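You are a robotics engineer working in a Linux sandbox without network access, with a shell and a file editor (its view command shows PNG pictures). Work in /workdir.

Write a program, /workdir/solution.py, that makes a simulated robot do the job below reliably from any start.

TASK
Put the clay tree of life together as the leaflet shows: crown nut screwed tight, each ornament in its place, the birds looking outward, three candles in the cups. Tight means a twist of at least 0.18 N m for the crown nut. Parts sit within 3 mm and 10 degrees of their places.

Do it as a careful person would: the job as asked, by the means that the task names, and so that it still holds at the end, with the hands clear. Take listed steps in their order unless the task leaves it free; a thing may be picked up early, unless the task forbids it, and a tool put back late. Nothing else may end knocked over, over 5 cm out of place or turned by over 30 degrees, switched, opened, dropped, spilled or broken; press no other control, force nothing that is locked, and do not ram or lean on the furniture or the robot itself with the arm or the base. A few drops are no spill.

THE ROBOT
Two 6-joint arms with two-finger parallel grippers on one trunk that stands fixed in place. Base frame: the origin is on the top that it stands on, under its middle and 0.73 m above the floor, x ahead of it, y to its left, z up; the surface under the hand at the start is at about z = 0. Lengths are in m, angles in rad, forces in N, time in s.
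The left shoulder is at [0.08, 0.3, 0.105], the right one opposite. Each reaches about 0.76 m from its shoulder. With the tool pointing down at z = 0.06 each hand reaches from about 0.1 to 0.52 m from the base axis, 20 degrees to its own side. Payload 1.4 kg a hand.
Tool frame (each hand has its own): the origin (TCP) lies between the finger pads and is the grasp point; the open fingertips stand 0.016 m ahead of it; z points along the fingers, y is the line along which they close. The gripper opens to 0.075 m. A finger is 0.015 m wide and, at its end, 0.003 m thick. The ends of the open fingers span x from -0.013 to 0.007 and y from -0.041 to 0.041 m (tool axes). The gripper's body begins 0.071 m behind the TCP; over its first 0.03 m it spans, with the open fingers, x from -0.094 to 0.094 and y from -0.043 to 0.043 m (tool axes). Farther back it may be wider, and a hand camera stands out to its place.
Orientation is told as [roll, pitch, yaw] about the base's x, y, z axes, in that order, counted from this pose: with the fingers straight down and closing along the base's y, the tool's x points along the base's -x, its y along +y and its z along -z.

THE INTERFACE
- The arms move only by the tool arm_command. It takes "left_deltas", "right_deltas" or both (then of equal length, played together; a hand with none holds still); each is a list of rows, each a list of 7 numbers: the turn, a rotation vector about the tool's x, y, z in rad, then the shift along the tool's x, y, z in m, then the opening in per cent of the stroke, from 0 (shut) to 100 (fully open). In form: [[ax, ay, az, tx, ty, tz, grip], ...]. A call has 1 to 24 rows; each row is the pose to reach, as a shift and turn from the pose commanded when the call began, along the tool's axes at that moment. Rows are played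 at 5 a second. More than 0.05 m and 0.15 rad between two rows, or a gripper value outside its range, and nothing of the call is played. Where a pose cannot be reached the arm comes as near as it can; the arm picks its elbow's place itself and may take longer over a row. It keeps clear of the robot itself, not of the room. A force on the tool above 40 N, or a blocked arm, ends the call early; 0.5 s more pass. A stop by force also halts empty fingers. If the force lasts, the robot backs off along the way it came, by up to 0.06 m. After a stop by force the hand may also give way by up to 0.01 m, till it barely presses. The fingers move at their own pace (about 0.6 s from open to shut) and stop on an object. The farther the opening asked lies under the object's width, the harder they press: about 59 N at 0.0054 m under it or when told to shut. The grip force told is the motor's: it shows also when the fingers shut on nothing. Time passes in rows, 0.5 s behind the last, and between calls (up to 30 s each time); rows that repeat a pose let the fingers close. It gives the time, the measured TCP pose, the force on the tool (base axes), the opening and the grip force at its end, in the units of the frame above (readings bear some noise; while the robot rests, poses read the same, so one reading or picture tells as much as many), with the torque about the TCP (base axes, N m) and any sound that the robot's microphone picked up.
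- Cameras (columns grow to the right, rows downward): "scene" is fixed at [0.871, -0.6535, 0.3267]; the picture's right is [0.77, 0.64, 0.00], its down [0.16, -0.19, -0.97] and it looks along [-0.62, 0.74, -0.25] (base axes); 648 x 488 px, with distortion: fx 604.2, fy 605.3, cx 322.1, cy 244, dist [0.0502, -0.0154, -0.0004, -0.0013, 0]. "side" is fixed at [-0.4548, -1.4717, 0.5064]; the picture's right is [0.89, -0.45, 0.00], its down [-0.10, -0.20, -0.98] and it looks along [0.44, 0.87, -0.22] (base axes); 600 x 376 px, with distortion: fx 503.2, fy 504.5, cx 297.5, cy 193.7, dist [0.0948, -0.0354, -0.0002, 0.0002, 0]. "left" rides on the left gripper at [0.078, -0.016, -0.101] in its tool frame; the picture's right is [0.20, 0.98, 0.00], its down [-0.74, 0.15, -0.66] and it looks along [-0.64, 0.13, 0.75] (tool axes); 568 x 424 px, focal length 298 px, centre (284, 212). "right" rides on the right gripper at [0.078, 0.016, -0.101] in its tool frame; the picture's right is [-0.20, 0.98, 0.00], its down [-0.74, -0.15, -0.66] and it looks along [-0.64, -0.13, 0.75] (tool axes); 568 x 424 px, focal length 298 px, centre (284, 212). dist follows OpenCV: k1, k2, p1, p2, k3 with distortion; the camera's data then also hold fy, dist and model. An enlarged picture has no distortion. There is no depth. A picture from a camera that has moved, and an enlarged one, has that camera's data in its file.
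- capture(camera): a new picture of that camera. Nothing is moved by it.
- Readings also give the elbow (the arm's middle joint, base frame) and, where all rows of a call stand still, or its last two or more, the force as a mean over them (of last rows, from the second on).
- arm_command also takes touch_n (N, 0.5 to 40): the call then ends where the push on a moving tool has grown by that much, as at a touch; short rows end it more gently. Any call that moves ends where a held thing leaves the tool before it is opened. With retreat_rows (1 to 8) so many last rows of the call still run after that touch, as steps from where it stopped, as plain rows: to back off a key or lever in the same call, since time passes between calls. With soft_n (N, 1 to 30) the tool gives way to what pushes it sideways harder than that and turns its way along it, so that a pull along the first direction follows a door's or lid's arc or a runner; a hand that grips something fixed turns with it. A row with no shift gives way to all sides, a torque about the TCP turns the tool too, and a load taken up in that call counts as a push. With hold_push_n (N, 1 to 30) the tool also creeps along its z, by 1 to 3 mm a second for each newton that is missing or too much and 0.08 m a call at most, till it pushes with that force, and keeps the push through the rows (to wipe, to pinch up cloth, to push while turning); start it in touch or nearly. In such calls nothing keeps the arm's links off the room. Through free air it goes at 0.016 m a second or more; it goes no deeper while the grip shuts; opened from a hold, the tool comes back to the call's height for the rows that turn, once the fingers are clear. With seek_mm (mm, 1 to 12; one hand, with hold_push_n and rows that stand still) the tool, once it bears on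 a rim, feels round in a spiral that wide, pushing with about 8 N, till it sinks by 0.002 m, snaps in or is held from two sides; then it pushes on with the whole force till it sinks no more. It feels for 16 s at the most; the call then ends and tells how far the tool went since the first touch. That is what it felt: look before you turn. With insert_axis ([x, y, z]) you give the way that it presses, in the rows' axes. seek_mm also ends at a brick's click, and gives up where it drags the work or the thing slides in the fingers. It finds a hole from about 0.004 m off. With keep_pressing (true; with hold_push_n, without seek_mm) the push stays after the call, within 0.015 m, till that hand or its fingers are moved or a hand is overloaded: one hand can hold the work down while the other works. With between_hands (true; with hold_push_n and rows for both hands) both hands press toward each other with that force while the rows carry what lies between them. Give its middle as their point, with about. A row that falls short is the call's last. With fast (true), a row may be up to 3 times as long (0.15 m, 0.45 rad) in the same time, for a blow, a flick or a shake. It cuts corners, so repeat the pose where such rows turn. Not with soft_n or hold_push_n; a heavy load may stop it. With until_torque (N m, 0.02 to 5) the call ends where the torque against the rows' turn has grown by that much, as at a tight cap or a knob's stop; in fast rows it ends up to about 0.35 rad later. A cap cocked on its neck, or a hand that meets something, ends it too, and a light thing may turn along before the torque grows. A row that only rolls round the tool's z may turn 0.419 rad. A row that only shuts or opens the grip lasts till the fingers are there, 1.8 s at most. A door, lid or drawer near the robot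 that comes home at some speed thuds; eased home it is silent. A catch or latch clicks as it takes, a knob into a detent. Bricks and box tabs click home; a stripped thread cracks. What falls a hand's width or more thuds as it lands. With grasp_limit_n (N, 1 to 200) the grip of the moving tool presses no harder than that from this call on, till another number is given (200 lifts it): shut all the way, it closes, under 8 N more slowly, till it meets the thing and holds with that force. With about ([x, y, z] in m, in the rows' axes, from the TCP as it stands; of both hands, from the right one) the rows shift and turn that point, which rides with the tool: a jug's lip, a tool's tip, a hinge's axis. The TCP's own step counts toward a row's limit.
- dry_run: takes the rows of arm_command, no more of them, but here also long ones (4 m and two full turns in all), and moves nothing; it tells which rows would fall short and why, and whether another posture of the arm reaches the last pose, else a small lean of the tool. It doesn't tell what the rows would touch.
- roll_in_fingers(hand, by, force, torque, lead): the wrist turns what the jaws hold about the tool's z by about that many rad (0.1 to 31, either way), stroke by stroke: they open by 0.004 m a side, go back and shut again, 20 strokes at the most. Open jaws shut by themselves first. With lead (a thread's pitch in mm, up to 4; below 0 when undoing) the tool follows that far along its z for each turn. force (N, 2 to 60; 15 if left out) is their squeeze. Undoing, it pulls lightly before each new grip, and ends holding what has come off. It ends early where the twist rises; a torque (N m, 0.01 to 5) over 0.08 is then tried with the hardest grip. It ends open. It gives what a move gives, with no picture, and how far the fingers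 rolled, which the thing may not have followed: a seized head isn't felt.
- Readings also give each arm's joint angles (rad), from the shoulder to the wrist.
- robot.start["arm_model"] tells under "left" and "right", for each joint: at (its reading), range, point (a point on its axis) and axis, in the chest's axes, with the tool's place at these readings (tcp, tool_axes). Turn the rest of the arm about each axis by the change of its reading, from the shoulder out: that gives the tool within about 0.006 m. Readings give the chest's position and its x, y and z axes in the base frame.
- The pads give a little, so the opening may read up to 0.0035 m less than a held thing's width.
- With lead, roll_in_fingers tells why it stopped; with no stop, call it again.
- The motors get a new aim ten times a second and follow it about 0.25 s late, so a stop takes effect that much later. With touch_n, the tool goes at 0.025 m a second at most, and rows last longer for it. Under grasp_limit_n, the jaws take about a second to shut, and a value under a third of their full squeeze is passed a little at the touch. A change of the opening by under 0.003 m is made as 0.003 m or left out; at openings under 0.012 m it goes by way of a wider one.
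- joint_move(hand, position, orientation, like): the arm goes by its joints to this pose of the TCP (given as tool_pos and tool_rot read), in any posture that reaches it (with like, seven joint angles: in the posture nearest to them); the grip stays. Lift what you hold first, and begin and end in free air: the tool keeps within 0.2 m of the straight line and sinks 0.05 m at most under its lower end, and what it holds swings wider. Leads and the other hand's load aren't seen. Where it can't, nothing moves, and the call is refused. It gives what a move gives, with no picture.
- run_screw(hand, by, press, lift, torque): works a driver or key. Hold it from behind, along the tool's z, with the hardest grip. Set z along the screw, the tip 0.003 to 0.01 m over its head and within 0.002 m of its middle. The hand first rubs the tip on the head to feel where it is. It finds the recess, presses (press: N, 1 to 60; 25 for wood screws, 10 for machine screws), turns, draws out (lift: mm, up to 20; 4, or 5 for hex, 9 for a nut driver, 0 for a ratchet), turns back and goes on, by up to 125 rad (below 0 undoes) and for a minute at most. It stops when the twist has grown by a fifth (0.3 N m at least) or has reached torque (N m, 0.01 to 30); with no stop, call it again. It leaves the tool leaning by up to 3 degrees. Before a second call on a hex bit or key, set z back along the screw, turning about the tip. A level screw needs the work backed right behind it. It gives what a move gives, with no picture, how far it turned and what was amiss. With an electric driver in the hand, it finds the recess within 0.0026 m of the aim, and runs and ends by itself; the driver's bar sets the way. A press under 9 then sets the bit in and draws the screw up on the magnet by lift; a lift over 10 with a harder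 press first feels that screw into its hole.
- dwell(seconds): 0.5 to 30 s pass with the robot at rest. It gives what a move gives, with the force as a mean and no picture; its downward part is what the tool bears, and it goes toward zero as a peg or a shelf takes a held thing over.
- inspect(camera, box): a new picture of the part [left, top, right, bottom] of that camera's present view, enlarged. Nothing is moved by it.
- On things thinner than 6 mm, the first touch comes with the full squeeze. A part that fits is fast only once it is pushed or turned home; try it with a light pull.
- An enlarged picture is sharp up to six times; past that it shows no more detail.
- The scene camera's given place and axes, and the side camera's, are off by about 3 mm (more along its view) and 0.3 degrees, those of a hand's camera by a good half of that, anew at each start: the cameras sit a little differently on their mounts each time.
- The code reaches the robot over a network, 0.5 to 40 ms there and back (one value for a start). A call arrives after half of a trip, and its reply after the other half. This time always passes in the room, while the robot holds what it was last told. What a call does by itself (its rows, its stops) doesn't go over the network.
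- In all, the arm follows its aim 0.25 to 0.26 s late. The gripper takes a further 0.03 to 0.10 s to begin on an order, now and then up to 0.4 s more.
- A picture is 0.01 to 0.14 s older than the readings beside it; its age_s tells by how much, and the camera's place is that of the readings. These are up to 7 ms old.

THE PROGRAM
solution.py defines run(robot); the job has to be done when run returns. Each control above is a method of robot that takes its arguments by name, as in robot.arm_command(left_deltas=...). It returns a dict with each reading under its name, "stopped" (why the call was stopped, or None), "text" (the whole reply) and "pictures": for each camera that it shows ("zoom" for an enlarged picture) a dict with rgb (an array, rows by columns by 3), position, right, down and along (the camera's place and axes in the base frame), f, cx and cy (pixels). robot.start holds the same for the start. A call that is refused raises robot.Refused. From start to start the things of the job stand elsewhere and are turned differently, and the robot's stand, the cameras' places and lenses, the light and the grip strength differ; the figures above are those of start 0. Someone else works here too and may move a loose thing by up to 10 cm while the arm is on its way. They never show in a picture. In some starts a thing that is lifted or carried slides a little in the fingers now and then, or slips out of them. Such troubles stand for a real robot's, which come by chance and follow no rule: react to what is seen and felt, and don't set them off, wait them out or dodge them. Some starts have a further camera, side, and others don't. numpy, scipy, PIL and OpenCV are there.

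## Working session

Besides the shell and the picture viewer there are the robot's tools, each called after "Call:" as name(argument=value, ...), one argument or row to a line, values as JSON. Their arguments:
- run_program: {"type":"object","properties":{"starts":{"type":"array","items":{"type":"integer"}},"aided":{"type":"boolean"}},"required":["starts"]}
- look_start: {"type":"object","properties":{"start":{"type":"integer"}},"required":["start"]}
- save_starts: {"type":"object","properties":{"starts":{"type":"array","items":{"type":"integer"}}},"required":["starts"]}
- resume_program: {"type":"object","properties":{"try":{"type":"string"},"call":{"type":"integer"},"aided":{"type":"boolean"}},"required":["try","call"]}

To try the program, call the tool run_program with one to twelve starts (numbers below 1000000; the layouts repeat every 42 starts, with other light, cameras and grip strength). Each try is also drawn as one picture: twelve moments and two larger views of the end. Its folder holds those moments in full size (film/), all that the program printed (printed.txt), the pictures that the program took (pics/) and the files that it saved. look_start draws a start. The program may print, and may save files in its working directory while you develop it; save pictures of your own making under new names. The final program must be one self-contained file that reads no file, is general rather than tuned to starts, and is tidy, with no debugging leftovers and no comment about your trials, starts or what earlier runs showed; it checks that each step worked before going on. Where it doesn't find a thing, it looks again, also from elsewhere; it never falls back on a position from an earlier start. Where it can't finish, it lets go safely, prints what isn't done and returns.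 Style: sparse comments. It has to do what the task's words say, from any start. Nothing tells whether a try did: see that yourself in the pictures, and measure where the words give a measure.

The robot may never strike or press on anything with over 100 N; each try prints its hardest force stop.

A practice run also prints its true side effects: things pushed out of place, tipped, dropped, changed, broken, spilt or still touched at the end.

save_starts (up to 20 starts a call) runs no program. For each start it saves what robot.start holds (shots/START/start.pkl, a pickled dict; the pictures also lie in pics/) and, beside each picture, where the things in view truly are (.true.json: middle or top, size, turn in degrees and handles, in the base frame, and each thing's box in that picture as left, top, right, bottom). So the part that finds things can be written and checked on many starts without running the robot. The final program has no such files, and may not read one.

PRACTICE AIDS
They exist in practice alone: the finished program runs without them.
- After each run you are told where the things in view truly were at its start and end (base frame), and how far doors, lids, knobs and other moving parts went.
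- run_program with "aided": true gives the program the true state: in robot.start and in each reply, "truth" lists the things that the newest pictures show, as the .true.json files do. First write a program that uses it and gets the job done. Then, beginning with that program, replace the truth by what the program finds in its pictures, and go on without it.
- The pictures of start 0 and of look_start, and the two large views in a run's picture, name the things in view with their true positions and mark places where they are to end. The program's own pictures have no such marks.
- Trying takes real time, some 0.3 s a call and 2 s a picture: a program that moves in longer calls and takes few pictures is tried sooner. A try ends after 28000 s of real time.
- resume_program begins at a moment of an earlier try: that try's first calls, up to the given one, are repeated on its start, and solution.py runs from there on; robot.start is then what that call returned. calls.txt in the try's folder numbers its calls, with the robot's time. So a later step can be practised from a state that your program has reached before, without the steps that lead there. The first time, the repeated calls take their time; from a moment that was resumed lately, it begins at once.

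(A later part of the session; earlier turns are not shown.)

```bash
cd /workdir && cat src/g_eyes.py
```

```text
# ---------------------------------------------------------------- moving about and looking

WIDE, NARROW = (12, 8, 5, 3, 2, 1), (6, 4, 2, 1, 0.6)
LOOKOUTS = [(0.22, 0.08), (0.42, 0.1), (0.32, 0.34), (0.2, 0.5), (0.42, 0.4), (0.15, 0.2)]


class Trouble(Exception):
    """A step did not go as planned."""


class NoWay(Trouble):
    """No safe move was found, and nothing has moved."""


class Table:
    """The arms and the things on the table, as far as they are known. Shades only keep the arms away."""

    def __init__(self, robot):
        self.robot = robot
        self.rng = np.random.default_rng(1)
        self.kinds = make_kinds()
        self.kit = []
        self.arms = [Arm(robot, hand) for hand in HANDS]
        self.foot = Thing(self.kinds["foot"], pose(spin(2, -np.pi / 2), [0.3, 0, 0]))
        self.things, self.fixtures, self.shades, self.unseen = [self.foot], [], [], Thing(Unseen())
        self.glances, self.lost_at, self.yard = [], self.foot.centre, None

    def other(self, arm):
        return self.arms[arm is self.arms[0]]

    def fixed(self):
        mounts = [Thing(self.kinds["arm mount"], arm.base @ pose(None, BASE[arm.hand])) for arm in self.arms]
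        return mounts + [Thing(self.kinds["pole"])] + self.fixtures

    def standing(self, *without):
        return self.fixed() + [t for t in self.things if not any(t.carried_by(w) for w in without)]

    def obstacles(self, *without):
        return self.standing(*without) + self.shades + [self.unseen]

    def neighbour(self, arm, postures=None, margin=0.015):
        other = self.other(arm)
        return [Thing(Limb(other, [other.q] if postures is None else postures, margin))]

    @contextmanager
    def wary(self, floor):
        """Keeps the arms above what may stand anywhere."""
        before, self.unseen.kind.floor = self.unseen.kind.floor, floor
        try:
            yield
        finally:
            self.unseen.kind.floor = before

    def move(self, thing, T):
        change = T @ inv(thing.pose)
        for t in self.things:
            if t.carried_by(thing):
                t.pose = change @ t.pose
                t.pose[:3, :3] = turn(turn_of(t.pose[:3, :3]))

    def forget(self, thing):
        self.lost_at = thing.centre * [1, 1, 0]
        self.things = [t for t in self.things if t is self.foot or not t.carried_by(thing)]

    def follow_up(self, arm, whole):
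        """After a move: the load has gone along, unless it has left the fingers."""
        if arm.load:
            thing = arm.load
            self.move(thing, arm.tool @ arm.held)
            if not whole:
                arm.jaws(0, rows=5)
            if arm.opening < 0.001:
                arm.load = None
                self.forget(thing)
                raise Trouble(f"the {thing.kind.name} left the fingers")
        if not whole:
            raise Trouble("the arm was stopped")

    def travel(self, arm, q, may_clear=True):
        """Moves an arm to a posture; the other arm goes home first if it is in the way and may be sent."""
        load, opening = arm.load and (arm.load.kind, arm.held), arm.opening if arm.load else arm.grip
        if may_clear and distances(self.neighbour(arm, margin=0.05), *arm.balls(np.linspace(arm.q, q, 8), opening)).min() < 0.02:
            self.park(self.other(arm))
        path = find_path(arm, q, opening, self.standing(arm.load) + self.neighbour(arm), self.shades + [self.unseen], load, self.rng)
        if path is not None:
            arm.trail = np.vstack([arm.q, path])
            self.follow_up(arm, arm.follow(path, rest=2))
        elif may_clear:
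            self.park(self.other(arm), False)
            self.travel(arm, q, False)
        else:
            raise NoWay("no free way for the arm")

    def park(self, arm, may_clear=True):
        if np.abs(arm.q - arm.home).max() > 0.1:
            try:
                self.travel(arm, arm.home, False)
            except NoWay:
                if not may_clear:
                    raise
                self.park(self.other(arm), False)
                self.travel(arm, arm.home, False)

    def visit(self, arm, q, opening=STROKE, may_clear=True):
        """Takes an empty hand to a posture and opens it as soon as there is room; tells whether there was a way."""
        if clearance(arm, arm.q[None], opening, self.standing())[0] > 0.005:
            arm.grip = opening
        try:
            self.travel(arm, q, may_clear)
        except NoWay:
            return False
        if arm.grip != opening:
            arm.jaws(opening)
        return True

    def viewpoints(self, arm, target, near, far, without=(), steep=(25, 90), beside=None, count=4000):
        """Postures in which the camera has the target in plain view, and the directions it looks along.
        The other arm is taken to be at home unless its postures are given."""
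        rng, out = self.rng, target - BASE[arm.hand]
        slope = np.arcsin(rng.uniform(*np.sin(np.radians(steep)), count))
        R = spin(2, rng.normal(np.arctan2(out[1], out[0]), 1.2, count)) @ spin(1, np.pi / 2 + slope)
        R = R @ spin(2, rng.normal(np.pi / 2, 1.0, count))
        eyes = target - R[..., 2] * rng.uniform(near, far, (count, 1))
        Q, room = arm.solve(pose(R @ spin(0, -rng.uniform(0.2, 0.35, count)), eyes) @ inv(arm.lens))
        Q, eyes = Q[room > 0.1][:count // 8], eyes[room > 0.1][:count // 8]
        if not len(Q):
            return Q, eyes
        beside = [self.other(arm).home] if beside is None else beside
        rays = unit(eyes - target)
        sight = target + rays[:, None] * np.geomspace(0.012, 0.85 * np.linalg.norm(eyes - target, axis=1), 24).T[..., None]
        links = arm.balls(Q, STROKE)[0][:, :len(LINK_RADII) - 3]
        ok = np.linalg.norm(sight[:, :, None] - links[:, None], axis=-1).min((1, 2)) > 0.07
        ok &= distances(self.standing(*without) + self.neighbour(arm, beside[:1], -0.004), sight, 0.0) > 0.005
        ok &= clearance(arm, Q, STROKE, self.obstacles() + self.neighbour(arm, beside)) > 0.025
        return Q[ok], -rays[ok]

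    def look(self, arm, around=None, margin=0.0):
        view = arm.look(around, margin)
        view.hands = [o for a in self.arms for shape, T in a.fingers() for o in outlines(view, shape, T)]
        return view

    def around(self, point, radius, without=None):
        """Shapes and poses of the parts and racks near a point."""
        things = self.things + [t for t in self.fixtures if "rack" in t.kind.name]
        return [(t.kind.shape, t.pose) for t in things if t is not without and norm(t.centre - point) < t.kind.radius + radius]

    def fit(self, views, thing, belief, reaches, start=None):
        start = thing.pose if start is None else start
        if thing.kind.round:
            belief = belief.copy()
            belief[:3, :3] = inv(inv(belief[:3, :3]) + 0.05 * np.outer(start[:3, 2], start[:3, 2]))
        return Fit(views, thing.kind, start, belief, self.around(thing.centre, thing.kind.radius + 0.11, thing), reaches)

    # ------------------------------------------------------------ the foot, and the arms' flaws

    def glance(self, arm, point):
        """A wide picture of a point from above, as far as the arm can get one."""
        Q, rays = self.viewpoints(arm, point, 0.28, 0.55, self.things, (45, 90))
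        if len(Q):
            self.visit(arm, Q[np.argmin(np.linalg.norm((Q - arm.q) * JOINT_EFFORT, axis=1) + 3 * rays[:, 2])])
        return self.look(arm)

    def spot_foot(self, arm, view):
        """Looks straight at the foot if the picture shows it, and takes its pose from it and the parts on it."""
        foot, before = self.foot, self.foot.pose
        score, spot = find_disc(view)
        if score < 0.2 or spot[1] * arm.side < -0.15 and not self.other(arm).load:
            return False
        if not arm.has_in_view(view.pose, foot.kind.balls + spot).all():
            spot = find_disc(self.glance(arm, spot))[1]
        view, tree = self.look(arm, foot.kind.points + spot, 0.02), copy.copy(foot.kind)
        tree.shape = [Piece(p.colour, apply(inv(before) @ t.pose, p.points) / MM)
                      for t in self.things if t.carried_by(foot) for p in t.kind.shape]
        belief = information([0.05, 0.05, 0.3], [0.015, 0.015, 0.002])
        fits = [Fit([view], tree, pose(spin(2, yaw), spot), belief, [], WIDE) for yaw in heading(before) + np.arange(-75, 91, 15) * DEG]
        self.move(foot, max(fits, key=lambda fit: fit.score).pose)
        best = self.fit([view], foot, information([0.05, 0.05, 0.01], 0.002), NARROW[2:])
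        found = foot.kind.like(levelled(best.pose, foot.kind.centre / 4), before)
        moved = best.score > 0.5 and np.abs(apply(found, foot.kind.points) - apply(before, foot.kind.points)).max() > 0.004
        self.move(foot, found if moved else before)
        return best.score > 0.5

    def find_foot(self):
        """Looks for the foot where it was, then along the table."""
        arms = sorted((arm for arm in self.arms if not arm.load), key=lambda arm: norm(BASE[arm.hand] - self.foot.centre))
        spots = [(arm, self.foot.centre * [1, 1, 0]) for arm in arms]
        spots += [(arm, np.array([x, y * arm.side, 0])) for x, y in LOOKOUTS for arm in arms]
        with self.wary(0.155):
            if not any(self.spot_foot(arm, self.glance(arm, spot)) for arm, spot in spots * 2):
                raise Trouble("the foot is not to be found")

    def learn(self, arm, movable, count):
        """Learns the arm's flaws by looking at the foot from many sides; tells whether the sightings agree."""
        foot, visited, wanted = self.foot, [], len(arm.sightings) + count
        self.park(self.other(arm))
        for _ in range(2 * count + 1):
            Q = np.vstack([self.viewpoints(arm, foot.centre, 0.2, far, [foot], (20, 90))[0] for far in (0.3, 0.45, 0.7)])
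            if len(arm.sightings) == wanted or not len(Q):
                break
            distance = np.linalg.norm((arm.forward(Q) @ arm.lens)[:, :3, 3] - foot.centre, axis=1)
            tips = arm.forward(Q)[:, :3, 3]
            merit = -4 * distance - 0.15 * np.linalg.norm((Q - arm.q) * JOINT_EFFORT, axis=1)
            merit -= 1.0 * ((tips[:, 2] < 0.18) & (np.linalg.norm((tips - foot.centre)[:, :2], axis=1) < 0.16))
            if visited:
                merit += cdist(Q * [2, 1, 1, 1.3, 1.3, 0.6], np.array(visited) * [2, 1, 1, 1.3, 1.3, 0.6]).min(1)
            visited.append(Q[np.argmax(merit)])
            if self.visit(arm, visited[-1]):
                view = self.look(arm, foot.points, 0.01 if len(arm.sightings) > 1 else 0.05)
                fit = self.fit([view], foot, information(0.12, 0.04), (35, 25, 16, 10, 6, 4, 2, 1))
                if fit.score < 0.25:
                    return False
                if fit.score > 0.45:
                    arm.sightings.append([arm.reading, inv(view.pose) @ fit.pose, fit.weights, None])
                    stand, worst = calibrate(arm, foot, movable)
                    if worst > 6:
                        return False
                    self.move(foot, stand)
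        return len(arm.sightings) >= 4

    def learn_both(self, count):
        """Both arms learn from the foot; they start afresh if it has not stood still meanwhile."""
        for _ in range(4):
            near, far = sorted(self.arms, key=lambda arm: norm(BASE[arm.hand] - self.foot.centre))
            before = [(arm.flaws, len(arm.sightings)) for arm in self.arms]
            if self.learn(near, True, count) and self.learn(far, False, count) and self.learn(near, False, 1):
                for sighting in near.sightings + far.sightings:
                    sighting[3] = self.foot.pose if sighting[3] is None else sighting[3]
                return
            for arm, (flaws, kept) in zip(self.arms, before):
                arm.assume(flaws)
                del arm.sightings[kept:]
            self.find_foot()
        raise Trouble("the foot could not be seen well enough")

    # ------------------------------------------------------------ searching

    def patches(self, arm, view, shrink, point, without=None):
        screens = arm.fingers() + [(t.kind.shape, t.pose) for t in self.fixtures if t.kind.name == "leaflet"]
        view.slack = 0.0015
        return find_patches(view, self.around(point, 2, without), screens, shrink, view.scale(point))

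    def close_up(self, arm, points, kinds, without=None):
        """The patches that might be one of the kinds, in an enlarged picture of these points."""
        view, middle = self.look(arm, points, 0.022), (points.min(0) + points.max(0)) / 2
        reach = (0.5 * np.ptp(points, axis=0).max() + 0.015) * view.scale(middle)
        return [p for p in self.patches(arm, view, 4, middle, without)
                if any(p.might_be(k) for k in kinds) and norm(p.middle - view.project(middle)) < reach][:4]

    def identify(self, arm, patch, kinds):
        """Adds the thing that a patch of a wide picture shows, if it is of one of the kinds."""
        rays = patch.view.direction(patch.pixels)
        points = patch.view.pose[:3, 3] + rays * norm(patch.point - patch.view.pose[:3, 3])
        others = self.around(patch.point, 0.2)
        found = [(*recognise([p], [k for k in kinds if p.might_be(k)], others), p) for p in self.close_up(arm, points, kinds)]
        for score, kind, T, patch in sorted(found, key=lambda f: -f[0]):
            if score > 0.55 and np.mean(distances(self.things, apply(T, kind.balls)[:, None], 0.0) < 0.001) < 0.1:
                self.things.append(Thing(kind, kind.settled(T), patch))
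                return

    def confirm(self, arm, thing):
        """Holds a second view against the first. A thing that it does not bear out is forgotten."""
        first, others = thing.glimpse, self.around(thing.centre, 0.2, thing)
        kinds = [k for k in self.missing(True) if first.might_be(k)]
        found = [recognise([first, second], [k for k in kinds if second.might_be(k)], others)
                 for second in self.close_up(arm, thing.points, [thing.kind], thing)]
        score, kind, T = max(found, key=lambda f: f[0], default=(0, None, None))
        if score > 0.6:
            thing.kind, thing.pose, thing.glimpse = kind, kind.settled(T), None
        else:
            self.things.remove(thing)

    def missing(self, sure=False):
        """The kinds of which the table has too few."""
        found = [t.kind for t in self.things if not (sure and t.glimpse)]
        return [kind for kind in dict.fromkeys(self.kit) if found.count(kind) < self.kit.count(kind)]

    @staticmethod
    def shows(arm, cameras, X, before):
        """Which points the cameras show from above, and from another direction than before."""
        rays = unit(X - cameras[..., None, :3, 3])
        return arm.has_in_view(cameras, X) & (rays[..., 2] < -0.55) & ((rays * before).sum(-1) < 0.93)

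    def next_view(self, X, worth, before):
        """Sends an arm where most of the points' worth is in view. Points that no arm gets to see lose worth."""
        best = (0, None, None)
        for arm in self.arms:
            chance = worth ** 2 * (np.linalg.norm(X - BASE[arm.hand], axis=1) < 0.66) + 1e-12
            for k in self.rng.choice(len(X), 3, p=chance / chance.sum()):
                Q = self.viewpoints(arm, X[k], 0.22, 0.5, self.things, (35, 90), count=2000)[0][:80]
                if not len(Q):
                    worth[k] *= 0.6
                    continue
                gain = self.shows(arm, arm.forward(Q) @ arm.lens, X, before) @ worth
                gain = gain / (2.5 + np.linalg.norm((Q - arm.q) * JOINT_EFFORT, axis=1))
                best = max(best, (gain.max(), arm, Q[np.argmax(gain)]), key=lambda b: b[0])
        return best[1] if best[1] and self.visit(*best[1:]) else None

    def search(self, near, spread):
        """Looks over the table, beginning round a point, till every part of the kit is seen from two sides."""
        cells = np.mgrid[0.0:0.68:0.03, -0.75:0.68:0.03, 0.015:0.02].reshape(3, -1).T
        cells = cells[distances([t for t in self.fixed() if "rack" not in t.kind.name], cells[:, None], 0.0) > 0.006]
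        worth, leads = 1 / (1 + (np.linalg.norm(cells - near, axis=1) / spread) ** 3), np.zeros(len(cells))
        for _ in range(45):
            if not self.missing(True):
                break
            unsure = [t for t in self.things if t.glimpse]
            X = np.vstack([cells] + [t.centre for t in unsure])
            before = np.vstack([0 * cells] + [t.glimpse.view.direction(t.glimpse.middle) for t in unsure])
            worth /= worth.max()
            wanted = (worth + leads) * (1 if self.missing() else 0.001)
            wanted, start = np.r_[wanted, np.full(len(unsure), 10.0)], wanted + 1e-15
            arm = self.next_view(X, wanted, before)
            fade = wanted[:len(cells)] / start
            if arm:
                view = self.look(arm)
                self.glances.append((arm, arm.reading, view))
                shown = self.shows(arm, view.pose, X, before)
                sight = X[:, None] + np.linspace(0.03, 0.5, 16)[:, None] * (view.pose[:3, 3] - X[:, None])
                fade *= np.where(shown, np.where(distances(self.things + self.fixtures, sight, 0.0) > 0.008, 0.03, 0.4), 1)[:len(cells)]
            worth, leads = worth * fade, leads * fade * 0.8
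            if arm:
                for k, thing in enumerate(unsure, len(cells)):
                    if shown[k] and distances([t for t in self.things if t is not thing], sight[k:k + 1], 0.0)[0] > 0.008:
                        self.confirm(arm, thing)
                for point in self.scan(arm, view, cells):
                    leads[np.argmin(np.linalg.norm(cells - point, axis=1))] = 6
        self.things = [t for t in self.things if not t.glimpse or t.kind in self.missing(True)]

    def scan(self, arm, view, cells):
        """Identifies what is new in a wide picture; returns the places of patches at its edges."""
        leads = []
        for patch in self.patches(arm, view, 1, view.pose[:3, 3] * [1, 1, 0]):
            kinds = [k for k in self.missing(True) if patch.might_be(k)]
            known = distances(self.things, patch.point[None, None], 0.0)[0] < 0.001
            if kinds and not known and np.linalg.norm(cells - patch.point, axis=1).min() < 0.04:
                if self.shows(arm, view.pose, patch.point[None], 0)[0]:
                    self.identify(arm, patch, kinds)
                else:
                    leads.append(patch.point)
        return leads

    def find_fixtures(self):
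        """Finds the leaflet and the racks in the wide pictures taken so far."""
        for arm, reading, view in self.glances:
            view.pose = arm.camera(reading)
        views, masks, self.fixtures = [g[2] for g in self.glances], [g[0].screen for g in self.glances], []
        for name, least in (("leaflet", 0.15), ("pin rack", 0.55), ("candle rack", 0.55)):
            kind = self.kinds[name]
            (x0, y0, _), (x1, y1, top) = kind.points.min(0), kind.points.max(0)
            near, far, low = (0.4, 0.15, 0.002) if name == "leaflet" else (0.1, x1, top)
            corners = np.array([(x0, y0, low), (x0, y1, low), (far, y1, top), (far, y0, top)])
            spots = np.mgrid[near:0.66:0.009, -0.7:0.6:0.009, 0:1].reshape(3, -1).T
            spots = spots[distances([self.foot] + self.fixtures, spots[:, None] + corners / 2 - [0, 0, 0.003], 0.0) > 0.005]
            score, T = find_board(views, masks, corners, pose(np.tile(np.eye(3), (len(spots), 1, 1)), spots))
            if score > least:
                self.fixtures.append(Thing(kind, T))

    def fence_in(self):
        """The yard is the part of the table that the kit is known to have to itself; the fence takes in the robot too."""
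        points = [t.points[:, :2] for t in self.things + self.fixtures]
        self.yard = ConvexHull(np.vstack(points + ([self.yard.points[self.yard.vertices]] if self.yard else [])))
        self.unseen.kind.fence = ConvexHull(np.vstack([self.yard.points] + [t.points[:, :2] for t in self.fixed()]))

    def survey(self):
        """Finds the foot, learns the arms by it, then finds the fixtures and the parts."""
        with self.wary(0.155):
            for (x, y), arm in itertools.product(LOOKOUTS[2::-1], self.arms):
                view = self.glance(arm, np.array([x, y * arm.side, 0]))
                self.glances.append((arm, arm.reading, view))
            self.move(self.foot, pose(self.foot.pose[:3, :3], max((find_disc(g[2]) for g in self.glances), key=lambda f: f[0])[1]))
        self.find_foot()
        with self.wary(0.085):
            self.learn_both(6)
            self.find_fixtures()
            self.search(self.foot.centre, 0.45)
        self.find_fixtures()
        self.fence_in()
```

```bash
cd /workdir && cat src/a_geom.py; cat src/d_world.py
```

```text
import copy
import itertools
from collections import Counter, namedtuple
from contextlib import contextmanager, suppress

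import cv2
import numpy as np
from numpy.linalg import inv
from scipy.linalg import block_diag
from scipy.ndimage import distance_transform_edt
from scipy.optimize import least_squares
from scipy.sparse.csgraph import dijkstra
from scipy.spatial import ConvexHull
from scipy.spatial.distance import cdist
from scipy.spatial.transform import Rotation

MM = 1e-3
DEG = np.pi / 180
EX, EY, EZ = np.eye(3)
CORNERS = np.array(list(itertools.product((-1, 1), repeat=3)))
DOWN = np.diag([-1.0, 1.0, -1.0])
HANDS = ("left", "right")


# ---------------------------------------------------------------- geometry

def unit(v):
    v = np.asarray(v, float)
    return v / np.maximum(np.linalg.norm(v, axis=-1, keepdims=True), 1e-12)


def norm(v):
    return float(np.linalg.norm(v))


def wrap(a):
    return (a + np.pi) % (2 * np.pi) - np.pi


def turn(v):
    return cv2.Rodrigues(np.asarray(v, float))[0]


def turn_of(R):
    return Rotation.from_matrix(R).as_rotvec()


def spin(axis, a):
    """Rotation matrices about a coordinate axis; a may be an array."""
    a = np.asarray(a, float)
    R = np.zeros(a.shape + (3, 3))
    i, j = (axis + 1) % 3, (axis + 2) % 3
    R[..., axis, axis] = 1
    R[..., i, i] = R[..., j, j] = np.cos(a)
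    R[..., j, i] = np.sin(a)
    R[..., i, j] = -np.sin(a)
    return R


def pose(R=None, p=None):
    R = np.eye(3) if R is None else np.asarray(R)
    T = np.zeros(R.shape[:-2] + (4, 4))
    T[..., :3, :3] = R
    T[..., 3, 3] = 1
    if p is not None:
        T[..., :3, 3] = p
    return T


def apply(T, X):
    return np.asarray(X) @ np.swapaxes(T[..., :3, :3], -1, -2) + (T[..., None, :3, 3] if T.ndim > 2 else T[:3, 3])


def shifted(T, d):
    T = T.copy()
    T[..., :3, 3] += d
    return T


def nudged(T, x, about=None):
    """T turned by x[:3] about a point (its own origin if none), then shifted by x[3:]."""
    c = T[:3, 3] if about is None else about
    R = turn(x[:3])
    return pose(R, c - R @ c + x[3:]) @ T


def gap(A, B):
    """The nudge that takes A to B."""
    return np.r_[turn_of(B[:3, :3] @ A[:3, :3].T), B[:3, 3] - A[:3, 3]]


def swing(a, b):
    """The least rotation that takes direction a to direction b."""
    axis = np.cross(a, b)
    if norm(axis) < 1e-9:
        axis = np.cross(a, EX if abs(a[0]) < 0.9 else EY)
    return turn(unit(axis) * np.arccos(np.clip(unit(a) @ unit(b), -1, 1)))


def angle(a, b):
    return float(np.arccos(np.clip(unit(a) @ unit(b), -1, 1)))


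def heading(T):
    return np.arctan2(T[..., 1, 0], T[..., 0, 0])


def swivelled(T, a, about=None):
    """T turned about an upright axis."""
    return nudged(T, np.r_[0, 0, a, 0, 0, 0], about)


def levelled(T, middle):
    """The upright pose on the table that has T's heading and its middle over the same spot."""
    return pose(spin(2, heading(T)), apply(T, middle) * [1, 1, 0])


# ---------------------------------------------------------------- arm kinematics
# Joints are counted alike for both arms: yaw, shoulder, elbow, wrist pitch, wrist side tilt, roll.

SIDE = {"left": 1.0, "right": -1.0}
BASE = {"left": np.array([0.06, 0.3, 0.0]), "right": np.array([0.06, -0.3, 0.0])}
SHOULDER = np.array([0.02, 0.0, 0.105])
UPPER_ARM, FOREARM, WRIST_DROP = 0.264, np.array([0.245, 0.0, 0.06]), 0.074
WRIST_TO_TCP = np.array([0.044, 0.0, 0.1663])
JOINT_LOW = np.array([-2.58, -1.536, 0.035, -1.536, -1.536, -2.059])
JOINT_HIGH = np.array([2.58, 2.059, 3.054, 1.536, 1.536, 2.059])


def joints_from_reading(hand, read):
    s = SIDE[hand]
    return np.array([-s * read[0], read[1], read[3], read[4], s * (read[5] - np.pi / 2), s * read[6]])


def joints_to_reading(hand, q):
    s = SIDE[hand]
    return [float(v) for v in (-s * q[0], q[1], 0.0, q[2], q[3], s * q[4] + np.pi / 2, s * q[5])]


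def chain(hand, q):
    """Tool pose, a point on each joint's axis, and the axes; q may hold many postures."""
    q = np.asarray(q, float)
    yaw = spin(2, q[..., 0])
    shoulder = BASE[hand] + yaw @ SHOULDER
    elbow = shoulder + yaw @ spin(1, q[..., 1]) @ (UPPER_ARM * EZ)
    knuckle = elbow + yaw @ spin(1, q[..., 1] + q[..., 2] - np.pi / 2) @ FOREARM
    pitch = yaw @ spin(1, q[..., 1] + q[..., 2] + q[..., 3] - np.pi)
    wrist = knuckle - WRIST_DROP * pitch[..., 2]
    side = pitch @ spin(0, q[..., 4])
    R = side @ spin(2, q[..., 5]) @ DOWN
    points = np.stack([BASE[hand] + 0 * wrist, shoulder, elbow, knuckle, wrist, wrist], -2)
    axes = np.stack([yaw[..., 2], yaw[..., 1], yaw[..., 1], yaw[..., 1], pitch[..., 0], side[..., 2]], -2)
    return pose(R, wrist + R @ WRIST_TO_TCP), points, axes


def forward(hand, q):
    return chain(hand, q)[0]


def jacobian(hand, q):
    T, points, axes = chain(hand, q)
    return np.vstack([axes.T, np.cross(axes, T[:3, 3] - points).T])


def inverse(hand, T):
    """Joints for tool poses, and how far (rad) they stay inside the joints' ranges; below 0 is out of reach."""
    R = T[..., :3, :3]
    w = T[..., :3, 3] - R @ WRIST_TO_TCP - BASE[hand]
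    yaw = np.arctan2(w[..., 1], w[..., 0])
    M = spin(2, -yaw) @ R @ DOWN
    side = np.arcsin(np.clip(-M[..., 1, 2], -1, 1))
    pitch = np.arctan2(M[..., 0, 2], M[..., 2, 2])
    roll = np.arctan2(M[..., 1, 0], M[..., 1, 1])
    r = np.hypot(w[..., 0], w[..., 1]) + WRIST_DROP * np.sin(pitch) - SHOULDER[0]
    z = w[..., 2] + WRIST_DROP * np.cos(pitch) - SHOULDER[2]
    fore = norm(FOREARM)
    c = (r * r + z * z - UPPER_ARM ** 2 - fore ** 2) / (2 * UPPER_ARM * fore)
    bend = np.arccos(np.clip(c, -1, 1))
    shoulder = np.arctan2(r, z) - np.arctan2(fore * np.sin(bend), UPPER_ARM + fore * np.cos(bend))
    elbow = bend + np.arctan2(FOREARM[2], FOREARM[0])
    q = np.stack([yaw, shoulder, elbow, wrap(pitch + np.pi - shoulder - elbow), side, roll], -1)
    room = np.minimum(q - JOINT_LOW, JOINT_HIGH - q).min(-1)
    room = np.minimum(room, np.where(c < 1, bend - 0.35, -c))
    return q, np.minimum(room, 5 * (np.hypot(w[..., 0], w[..., 1]) - 0.07))


# ---------------------------------------------------------------- kinds of things

class Field:
    """Distances from a shape, kept on a grid."""

    def __init__(self, shape, cell):
        points = np.vstack([p.points for p in shape])
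        self.cell, self.low = cell, points.min(0) - 12 * cell
        solid = np.zeros(np.ceil(np.ptp(points, axis=0) / cell).astype(int) + 25, bool)
        for piece in shape:
            a = ((piece.points.min(0) - self.low) / cell).astype(int)
            b = ((piece.points.max(0) - self.low) / cell).astype(int) + 2
            X = np.moveaxis(np.mgrid[a[0]:b[0], a[1]:b[1], a[2]:b[2]], 0, -1) * cell + self.low
            depth = (X @ piece.planes[:, :3].T + piece.planes[:, 3]).max(-1)
            solid[a[0]:b[0], a[1]:b[1], a[2]:b[2]] |= depth < 0.35 * cell
        self.far = (distance_transform_edt(~solid) * cell).astype(np.float32)
        self.skin = np.argwhere(solid & (distance_transform_edt(solid) < 1.5)) * cell + self.low

    def __call__(self, X):
        at = (X - self.low) / self.cell
        inside = np.clip(at, 0, np.array(self.far.shape) - 1)
        i = (inside + 0.5).astype(int)
        return self.far[i[..., 0], i[..., 1], i[..., 2]] + 0.8 * self.cell * np.abs(at - inside).max(-1)


def finger_balls():
    balls = []
    for z, x0, x1, thick in ((14.7, -5.5, 6, 2.6), (11.5, -9, 6.3, 3), (8, -12, 6.5, 3.4), (4, -15, 6.8, 3.8), (-1, -19, 7, 4.4),
                             (-7, -23, 7.5, 5.2), (-14, -29, 8, 6.4), (-22, -35, 8.6, 9), (-31, -44, 9.5, 12), (-42, -70, 11, 18),
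                             (-55, -94, 14, 26)):
        for x in np.linspace(x0 + thick / 2, x1 - thick / 2, int((x1 - x0 - thick) / (thick + 2)) + 2):
            balls.append((x, thick / 2, z, thick / 2))
    return np.array(balls) * MM


FINGER_BALLS = finger_balls()
TOPPLE = 0.006
HAND = {1: finger(1), -1: finger(-1), 0: palm()}


def hand_balls(hand, opening):
    """Balls (x, y, z, radius) in the tool's frame that fill the fingers, the gripper and its camera."""
    s = SIDE[hand]
    body = [(x, y, -88, 19) for x in (-78, -55, -30, -4) for y in (-27, 0, 27)] + [(-44, 0, z, 34) for z in (-120, -150)]
    camera = [(x, -s * x / 5, -112, 9) for x in (5, 20, 35, 50)] + [(84, -s * 17, -109, 23)]
    one = FINGER_BALLS + [0, opening / 2, 0, 0]
    return np.vstack([np.array(camera + body) * MM, one, one * [1, -1, 1, 1]])


# A way to hold a part: the tool's pose in the part's frame, the width there, and how awkward it is.
Hold = namedtuple("Hold", "grasp width awkward")


def between_pads(X):
    """Middle and width of the points (tool's frame) that the pads would close on, and how easily they would slide out."""
    beyond = np.max([X[:, 2] - 0.016, X[:, 0] - 0.006, 0.6 * X[:, 2] - 0.8 * X[:, 0] - 0.014], 0)
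    inner, outer = X[beyond < -0.002], X[beyond < 0.001]
    if len(inner) < 20 or np.ptp(outer[:, 1]) > np.ptp(inner[:, 1]) + 0.0015:
        return 0.0, 0.0, np.inf
    low, high = outer[:, 1].min(), outer[:, 1].max()
    one, other = outer[outer[:, 1] < low + 0.0012, ::2], outer[outer[:, 1] > high - 0.0012, ::2]
    skew = norm(one.mean(0) - other.mean(0)) / (high - low + MM)
    return (low + high) / 2, high - low, 40 * skew ** 2 + 20 / min(len(one), len(other))


def grips(centre, width, tilts, depths, frames=(np.eye(3),), ease=0.0):
    """Ways to hold a place (mm) on a part. A tilt above 0 lowers the camera; depth is how far the place lies from
    the TCP toward the fingertips."""
    found = []
    for frame, tilt, depth in itertools.product(frames, tilts, depths):
        R = frame @ DOWN @ spin(1, -tilt * DEG)
        place = (np.array(centre) - R @ [-2 + depth / 6, 0, depth]) * MM
        found.append(Hold(pose(R, place), width * MM, ease + abs(tilt - 15) / 90 + (depth - min(depths)) / 20))
    return found


class Kind:
    """A sort of thing. Copies are its turns about z that look alike; rests and leans are the tilts (degrees) at which
    it may lie, leans only by chance and at any of the rolls about its z; shank is the length (mm) that goes into its host.
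    Lays are the poses in which it may be set down, each with the pose that it then sinks to and how unwelcome it is."""

    def __init__(self, name, shape, colour=None, cell=1.0, copies=1, holds=(), rests=(0,), leans=(), rolls=(0,), shank=0, squeeze=25):
        self.name, self.shape, self.colour = name, shape, colour
        self.shank, self.squeeze = shank * MM, squeeze
        self.points = np.vstack([p.points for p in shape])
        self.centre = (self.points.min(0) + self.points.max(0)) / 2
        self.radius = float(np.linalg.norm(self.points - self.centre, axis=1).max())
        self.field = Field(shape, cell * MM)
        skin = self.field.skin
        self.area = 0.27 * len(skin) * (cell * MM) ** 2
        self.balls = skin[np.unique((skin / (3.5 * cell * MM + 0.002)).round(), axis=0, return_index=True)[1]]
        self.round = copies > 2
        self.copies = pose(spin(2, np.arange(copies) * 2 * np.pi / copies))
        self.rests = [self.resting(spin(0, tilt * DEG)) for tilt in rests]
        self.snap = 0.22 if leans else 0.4
        self.pinned = shank == 15
        self.lays = [(rest, rest, 0.5 if tilt else 6.0 * self.pinned) for tilt, rest in zip(rests, self.rests) if tilt != 180] * 2
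        self.lays += [(shifted(self.resting(spin(0, (tilt + off) * DEG)), TOPPLE * EZ), rest, 2.5)
                      for tilt, rest in zip(rests, self.rests) for off in (-11, 11) if tilt % 180]
        self.attitudes = [self.resting(spin(2, yaw * DEG) @ spin(0, tilt * DEG) @ spin(2, roll * DEG)) for tilt in (*rests, *leans)
                          for roll in (rolls if tilt in leans and tilt % 180 else [0])
                          for yaw in range(0, 360 if tilt % 180 else max(360 // copies, 45), 15)]
        self.holds = [h for h in holds if self.closes(h)]

    def closes(self, hold):
        balls = hand_balls("left", hold.width + 4 * MM)
        return (self.field(apply(hold.grasp, balls[:, :3])) - balls[:, 3]).min() > 0

    def spare_holds(self, T):
        """Further ways to shift it as it lies in this pose: from above, wherever two faces oppose each other."""
        skin, found = apply(T, self.field.skin), []
        for yaw, tilt in itertools.product(range(0, 360, 15), range(-45, 46, 15)):
            R = spin(2, yaw * DEG) @ DOWN @ spin(1, -tilt * DEG)
            tip = np.r_[apply(T, self.centre)[:2], skin[:, 2].min() + 0.003 + 0.006 * abs(R[2, 0])]
            sure = []
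            for shift in np.arange(-0.024, 0.025, 0.003):
                tool = pose(R, tip + shift * unit(R[:, 0] * [1, 1, 0]) - 0.016 * R[:, 2])
                middle, width, slippery = between_pads(apply(inv(tool), skin))
                awkward = 0.6 + slippery + abs(tilt) / 90 + 20 * abs(shift) + 50 * max(width - 0.03, 0)
                if 0.003 < width < 0.055 and slippery < 3:
                    sure.append(Hold(inv(T) @ tool @ pose(None, middle * EY), 0.002 * np.round(width / 0.002), awkward))
            found += sorted(filter(self.closes, sure), key=lambda hold: hold.awkward)[:1]
        return found

    def resting(self, R):
        """The pose in which it stands turned by R on the table, its middle over the origin."""
        middle = R @ self.centre
        return pose(R, [-middle[0], -middle[1], -(self.points @ R[2]).min()])

    def apart(self, A, B):
        """The angle between two attitudes, as far as they can be told apart."""
        if self.round:
            return angle(A[:3, 2], B[:3, 2])
        return norm(gap(self.like(A, B), B)[:3])

    def like(self, T, model):
        """Of the poses that look the same as T, the one that is turned most like the model."""
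        M = T[:3, :3].T @ model[:3, :3]
        a, step = np.arctan2(M[1, 0] - M[0, 1], M[0, 0] + M[1, 1]), 2 * np.pi / len(self.copies)
        return T @ pose(spin(2, a if self.round else step * np.round(a / step)))

    def settled(self, T):
        """A measured pose made level and set on the table, where it nearly is so."""
        up, middle = T[2, :3], apply(T, self.centre)
        for rest in self.rests:
            true = rest[2, :3]
            if self.round:
                true = spin(2, np.arctan2(up[1], up[0]) - np.arctan2(true[1], true[0])) @ true
            if angle(true, up) < self.snap:
                T = nudged(T, np.r_[turn_of(swing(T[:3, :3] @ true, EZ)), 0, 0, 0], middle)
        low = apply(T, self.points)[:, 2].min()
        return shifted(T, -low * EZ) if low < 0.004 else T


def make_kinds():
    steep, any_way = range(-60, 61, 10), [*range(-60, 61, 10), -135, -120, -105, -90, -75, 75, 90, 105, 120, 135]
    both = [spin(2, 0.0), spin(2, np.pi)]

    def across(slope):
        return [spin(1, -slope * DEG) @ spin(2, a) for a in (np.pi / 2, -np.pi / 2)]

    flat = [s * t for s in (-1, 1) for t in (50, 60, 70, 80, 90, 100)]
    perch = (grips((2, 0, 28.5), 14, range(-120, 121, 15), (3, 9), both)
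             + grips((-16, 0, 37), 8.6, flat, (8, 11, 13), across(44), 0.2)
             + grips((2.5, 0, 26), 24.5, flat, (8, 11, 13), across(20), 0.6))
    ornament = dict(copies=24, shank=15)
    kinds = [
        Kind("foot", foot(), BLUE, 2, 2, holds=grips((0, 0, 112), 5.6, range(-90, 91, 10), (2,))
             + grips((0, 0, 112), 9, range(-90, 91, 10), (2,), [spin(2, np.pi / 2)]), squeeze=200),
        Kind("long bough", long_bough(), BLUE, 1.5, 2, leans=(92, 180), squeeze=200,
             holds=grips((48, 0, 31), 7, steep, (4,)) + grips((-48, 0, 31), 7, steep, (4,), ease=0.4)),
        Kind("short bough", short_bough(), BLUE, 1, 2, leans=(60, 90, 117, 180), squeeze=40, holds=grips((0, 0, 14), 33.2, steep, (5, 9))
             + grips((52, 0, 33), 14.7, range(-60, 61, 20), (6,), spin(2, np.radians(range(0, 360, 45))), 2.0)),
        Kind("bead", bead(), ORANGE, copies=24, holds=grips((0, 0, 21), 34, any_way, (2, 8)), rests=(0, 90)),
        Kind("crown nut", nut(), YELLOW, copies=24, holds=grips((0, 0, 25), 30, any_way, (2, 8)), rests=(0, 90, 180), shank=10),
        Kind("candle", candle(), PURPLE, copies=24, rests=(0, 90), shank=16,
             holds=grips((0, 0, 46), 18, any_way, (3, 8, 11)) + grips((0, 0, 34), 18, steep, (3, 8, 11), ease=0.1)),
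        Kind("pomegranate", pomegranate(), RED, holds=grips((0, 0, 26.6), 28, any_way, (3, 8)), rests=(0, 68), leans=(95, 121, 146, 180), **ornament),
        Kind("cactus", cactus(), GREEN, holds=grips((0, 0, 33), 24.5, any_way, (3, 8)), rests=(0, 91), leans=(65, 128, 180), **ornament)]
    for name, colour in (("pink flower", PINK), ("orange flower", ORANGE)):
        kinds.append(Kind(name, flower(colour), colour, holds=grips((0, 0, 26.7), 29.5, any_way, (3, 8)),
                          rests=(0, 59, 93, 180), leans=(125, 160), **ornament))
    for name, colour in (("teal bird", TEAL), ("yellow bird", YELLOW)):
        kinds.append(Kind(name, bird(colour), colour, holds=perch, rests=(90, -90), shank=15,
                          leans=(0, 65, 117, 180), rolls=range(0, 360, 30)))
    kinds += [Kind("leaflet", leaflet(), cell=4), Kind("pin rack", rack(60, 115), cell=2), Kind("candle rack", rack(30, 85), cell=2),
              Kind("arm mount", arm_mount(), cell=3), Kind("pole", pole(), cell=4)]
    return {kind.name: kind for kind in kinds}


class Thing:
    """A thing on the table or on its host; one that was seen only once keeps that patch."""

    def __init__(self, kind, T=np.eye(4), glimpse=None):
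        self.kind, self.pose, self.glimpse = kind, T, glimpse
        self.host = None

    @property
    def points(self):
        return apply(self.pose, self.kind.points)

    @property
    def centre(self):
        return apply(self.pose, self.kind.centre)

    @property
    def balls(self):
        return apply(self.pose, self.kind.balls)

    def carried_by(self, other):
        return self is other or (self.host is not None and self.host.carried_by(other))


def distances(things, X, radii):
    """How far each set of balls (X: sets, balls, 3) stays from the things; no more than 0.04 m is told."""
    flat = X.reshape(-1, 3)
    radii = np.broadcast_to(radii, X.shape[:-1]).ravel()
    least = np.full(len(flat), 0.04)
    low, high = (flat - radii[:, None] - 0.04).T.copy(), (flat + radii[:, None] + 0.04).T.copy()
    for thing in things:
        a, b = thing.points.min(0), thing.points.max(0)
        i = np.flatnonzero((low[2] < b[2]) & (low[1] < b[1]) & (high[1] > a[1]) & (low[0] < b[0]) & (high[0] > a[0]))
        if len(i):
            least[i] = np.minimum(least[i], thing.kind.field(apply(inv(thing.pose), flat[i])) - radii[i])
    return least.reshape(X.shape[:-1]).min(-1)


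LINK_RADII = np.array([40, 40, 48, 44, 36, 34, 34, 34, 42, 40, 38, 36]) * MM


def link_balls(points, axes):
    """Middles of the balls that fill upper arm, forearm and wrist, from the joints' points and axes."""
    def between(a, b, shares):
        return a[..., None, :] + np.array(shares)[:, None] * (b - a)[..., None, :]
    shoulder, elbow, knuckle, wrist = (points[..., j, :] for j in (1, 2, 3, 4))
    crook = elbow + 0.06 * np.cross(unit(knuckle - elbow), axes[..., 2, :])
    return np.concatenate([between(shoulder, elbow, (0.55, 0.77, 1)), between(crook, knuckle, np.linspace(0, 1, 6)),
                           between(knuckle, wrist, (0.5, 1)), (wrist + 0.044 * axes[..., 4, :])[..., None, :]], -2)
```

```bash
cd /workdir && ls runs | tail -15; cat tools/harness.py; grep -n "out of reach\|robot's body" -r runs/03*/log.txt | cut -c1-400 | head -20
```

```text
030_start71
030_start74
030_start97
031_start100
031_start116
031_start52
031_start60
031_start68
031_start73
031_start82
031_start88
031_start93
032_start116
033_start116
034_start116


# ---- development harness
import pickle, time, base64, zlib, os, sys, traceback
np.set_printoptions(precision=1, suppress=True, linewidth=190)
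SHOTS = []; T00 = time.time(); JOB = None; DRAW = True
LOG = open('log.txt', 'w')
def log(*a): print(*a, file=LOG, flush=True)
def draw(view, items, name):
    SHOTS.append(name)
    if not DRAW: return
    im = view.rgb[:, :, ::-1].astype(np.uint8).copy()
    for k, (s, T) in enumerate(items):
        h = view.hands + [o for j, (s2, P) in enumerate(list(items)) if j != k for o in outlines(view, s2, P)]
        X, n, a, b = contour(view, s, T, h, 5)
        for p in view.pixels(X): cv2.circle(im, (int(p[0] * 16 - 8), int(p[1] * 16 - 8)), 14, (255, 255, 255), -1, cv2.LINE_AA, 4)
    cv2.imwrite(f"d{len(SHOTS):04d}_{name.replace(' ', '_')}.jpg", im, [cv2.IMWRITE_JPEG_QUALITY, 80])
class Counted:
    def __init__(s, robot): s._r = robot; s.n = 0; s.t = 0; s.pics = 0
    def __getattr__(s, k):
        f = getattr(s._r, k)
        if k in ('start', 'Refused'): return f
        def g(**kw):
            r = f(**kw); s.n += 1; s.t = r.get('time_s', s.t); s.last = r; s.pics += k in ('capture', 'inspect')
            if r.get('stopped'): log('   !! STOP', s.n, r['stopped'])
            for l in r.get('text', '').split('\n'):
                if 'sound' in l or 'heard' in l: log('   !! SOUND', s.n, l)
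            return r
        return g
def save_state(job, name):
    ix = lambda t: job.things.index(t) if t in job.things else None
    st = dict(things=[(t.kind.name, t.pose, ix(t.host)) for t in job.things], fixtures=[(t.kind.name, t.pose) for t in job.fixtures], yard=job.yard and job.yard.points,
              parts=[(ix(p.part), p.seat) for p in job.steps], flags={k: getattr(job, k) for k in ('surveyed', 'stand_chosen', 'tight', 'lost_at')},
              arms=[{k: v for k, v in a.__dict__.items() if k in ('flaws', 'aim', 'bias', 'sense', 'grip', 'told_lens', 'sightings', 'held', 'screen', 'window')} for a in job.arms],
              loads=[ix(a.load) for a in job.arms], call=job.robot.n, rng=job.rng.bit_generator.state)
    pickle.dump(st, open(f'state_{job.robot.n:04d}_{name.replace(" ", "_")}.pkl', 'wb'))
def load_state(job, st):
    job.things = [Thing(job.kinds[n], T) for n, T, h in st['things']]; job.fixtures = [Thing(job.kinds[n], T) for n, T in st['fixtures']]
    job.yard = ConvexHull(st['yard']) if st.get('yard') is not None else None; job.fence_in(); at = lambda k: None if k is None else job.things[k]
    for t, s in zip(job.things, st['things']): t.host = at(s[2])
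    for p, (k, seat) in zip(job.steps, st['parts']):
        p.part = at(k)
        if p.name in ('foot', 'crown nut'): p.seat = seat
    job.foot = job.things[0]; job.__dict__.update(st['flags']); job.rng.bit_generator.state = st['rng']
    for a, d, k in zip(job.arms, st['arms'], st['loads']): a.__dict__.update(d); a.assume(a.flaws); a.load = at(k)
    job.robot.n = st['call'] + 2
_recognise = recognise
def recognise(patches, kinds, others):
    r = _recognise(patches, kinds, others); score, kind, T = r
    name = f"rec{len(patches)} {kind.name if kind else None} {score:.2f}"
    if kind:
        draw(patches[-1].view, [(kind.shape, T)], name)
        log('     ', len(SHOTS), name, apply(T, kind.centre) * 1e3, 'tilt', round(angle(T[:3, 2], EZ) / DEG), 'low', round(apply(T, kind.points)[:, 2].min() * 1e3, 1))
    return r
_find_board = find_board
def find_board(views, masks, corners, places):
    score, T = _find_board(views, masks, corners, places); log('   board', corners[2] * 1e3, round(score, 2), T[:3, 3] * 1e3, round(heading(T) / DEG, 1))
    return score, T
_find_disc = find_disc
def find_disc(view):
    r = _find_disc(view); log('      disc', round(r[0], 2), r[1] * 1e3); return r
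_calibrate = calibrate
def calibrate(arm, foot, movable):
    r = _calibrate(arm, foot, movable); log('      calib', arm.hand, len(arm.sightings), 'worst', round(r[1], 1), r[0][:3, 3] * 1e3); return r
_fit = Table.fit
def fit(self, views, thing, belief, reaches, start=None):
    f = _fit(self, views, thing, belief, reaches, start); who = sys._getframe(1).f_code.co_name; c = thing.kind.centre
    if start is None and (who != "spot_foot" or f.score > 0.5):
        n0 = len(SHOTS) + 1
        if who != 'anchored' or f.score < 0.4:
            for v in (views[-1:] if who == 'locate' else views if who != 'follow_host' or f.score < 0.4 else []): draw(v, [(thing.kind.shape, f.pose)], f'{who} {thing.kind.name} {f.score:.2f}')
        P = thing.kind.like(f.pose, thing.pose)
        log('      ', who, thing.kind.name, len(views), round(f.score, 2), 'deg', gap(thing.pose, P)[:3] / DEG, 'mm', (apply(P, c) - thing.centre) * 1e3, f'd{n0}' if len(SHOTS) >= n0 else '', f'c{self.robot.n}')
    return f
Table.fit = fit
def traced(cls, name, before=None, after=None):
    f = getattr(cls, name)
    def g(*a, **k):
        if before: before(*a, **k)
        r = f(*a, **k)
        if after: after(r, *a, **k)
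        return r
    setattr(cls, name, g)
def stamp(job): return f'[call {job.robot.n} t {job.robot.t:.0f} real {time.time() - T00:.0f}]'
def tiltof(G): return round(angle(G[:3, 2], -EZ) / DEG)
for _n in ('begin', 'fill', 'stand_foot', 'screw', 'straighten', 'review', 'recover'):
    traced(Job, _n, lambda job, place, _n=_n: (log(_n.upper(), place.name, stamp(job)), save_state(job, _n + '_' + place.name)))
traced(Job, 'carry', lambda job, leg: log('  carry', leg.thing.kind.name, leg.thing.centre * 1e3, 'tilt', round(angle(leg.thing.pose[:3, 2], EZ) / DEG), leg.arm.hand, 'cost', round(leg.cost, 2), 'w', leg.width * 1e3, 'in part', tiltof(leg.grasp), 'on table', tiltof(leg.thing.pose @ leg.grasp), '->', leg.end.name, leg.end.pose[:3, 3] * 1e3, stamp(job)))
traced(Job, 'choose_stand', None, lambda r, job: log('  stand', job.foot.pose[:3, 3] * 1e3, round(heading(job.foot.pose) / DEG), '->', job.steps[0].seat[:3, 3] * 1e3, round(heading(job.steps[0].seat) / DEG)))
traced(Job, 'bear', None, lambda r, job, arm, goal, h, *a, **k: log('    bear', round(h * 1e3, 1), 'off', (arm.load.pose[:3, 3] - goal[:3, 3] - h * EZ) * 1e3, 'tilt', round(angle(arm.load.pose[:3, 2], goal[:3, 2]) / DEG, 1), 'F', arm.reply[arm.hand + '_ft_force'], 'w', round(arm.opening * 1e3, 1)))
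traced(Job, 'fit_load', None, lambda r, job, arm, *a: log('    !! SLID' if r > 0.007 else '    load off', round(r * 1e3, 1)) if r > 0.004 else None)
traced(Job, 'post', None, lambda r, job, arm, point, *a: log('    post', len(r), ((r[-1].tool @ r[-1].lens)[:3, 3] - point) * 1e3, 'own', ((arm.tool @ arm.lens)[:3, 3] - point) * 1e3, stamp(job)))
traced(Job, 'best_stroke', None, lambda r, job, thing, *a: log('    stroke', r[0].hand, 'w', r[2] * 1e3, 'tilt', tiltof(r[1]), 'by', round(r[3] / DEG)))
traced(Job, 'swivel', None, lambda r, job, arm, start, axis, a0, a, *_, **k: log('    swivel', round(a / DEG), 'off', gap(swivelled(start, a, axis), arm.tool)[3:] * 1e3, 'F', arm.reply[arm.hand + '_ft_force'], 'T', arm.reply[arm.hand + '_wrist_torque'], 'z', round(arm.tool[2, 3] * 1e3, 1)) if a else None)
traced(Job, 'nut_dots', None, lambda r, job, *a: log('    dots', round(abs(r), 3), round(np.angle(r) / DEG / 10, 1), 'tree', round(heading(job.foot.pose) / DEG, 1), job.foot.pose[:2, 3] * 1e3))
traced(Job, 'thread_left', None, lambda r, job, *a: log('    thread left', round(r * 1e3, 2), stamp(job)))
for _n in ('search', 'find_foot', 'learn_both', 'lay_aside', 'check', 'set_down', 'insert', 'descend'): traced(Job, _n, lambda job, *a, _n=_n: log('   ', _n, stamp(job)))
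traced(Job, 'search', None, lambda r, job, *a: log('   searched: missing', [k.name for k in job.missing()], 'unsure', [t.kind.name for t in job.things if t.glimpse], stamp(job)))
_pinch = Hands.pinch
def pinch(self, arm, width, squeeze):
    try: _pinch(self, arm, width, squeeze)
    finally: log('    pinch', round(width * 1e3, 1), '->', round(arm.opening * 1e3, 1), arm.reply[arm.hand + '_gripper_force'])
Hands.pinch = pinch
TROUBLES = []; MAXT = 8
def _tinit(self, *a):
    TROUBLES.append(type(self))
    if TROUBLES.count(Trouble) > MAXT: log('ABORT', *a); JOB.reviewed = True
    Exception.__init__(self, *a); log('  !! TROUBLE', type(self).__name__, *a, [f.name for f in traceback.extract_stack()[-7:-1] if f.name != 'g'], stamp(JOB))
Trouble.__init__ = _tinit
def setup(robot):
    global JOB
    JOB = job = Job(Counted(robot))
    if STATE: load_state(job, pickle.loads(zlib.decompress(base64.b64decode(STATE))))
    return job
def run(robot):
    job = setup(robot)
    try: job.work()
    finally:
        job.finish(); save_state(job, 'end'); print(stamp(job), 'pics', job.robot.pics)
runs/032_start116/log.txt:582:left hand out of reach, approached as far as the arm can: row 1 (row 1: the arm would meet the robot's body; short by 0.004 m and 0.0 rad)
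```

```bash
cd /workdir && cat tools/batch.sh; ls tools; wc -l tools/*.py; grep -n "text" tools/*.py | head
```

```text
#!/bin/bash
# batch.sh tag "starts" [seed slip shove]
cd /workdir; tag=$1; cp solution.py tmp/sol_$tag.py; sed -i 's/DRAW = True/DRAW = False/' tmp/sol_$tag.py; mkdir -p tmp/b_$tag
for s in $2; do SRC=/workdir/tmp/sol_$tag.py timeout 900 nice python tools/offline.py $s $3 $4 $5 > tmp/b_$tag/$s.txt 2>&1; cp tmp/off$s/log.txt tmp/b_$tag/$s.log; done
touch tmp/b_$tag/done
batch.sh
build.py
dev.py
ed.py
fake.py
grid.py
harness.py
kin.py
lay.py
mont.py
offline.py
pics.py
quiet.txt
runs.py
show.py
world.py
   10 tools/build.py
   63 tools/dev.py
    3 tools/ed.py
  146 tools/fake.py
   25 tools/grid.py
  119 tools/harness.py
   28 tools/kin.py
   14 tools/lay.py
   16 tools/mont.py
   18 tools/offline.py
   15 tools/pics.py
   28 tools/runs.py
    7 tools/show.py
    7 tools/world.py
  499 total
tools/fake.py:41:        r=dict(stopped=stopped,text='',time_s=f.t); f.calls+=1
tools/harness.py:26:            for l in r.get('text', '').split('\n'):
```

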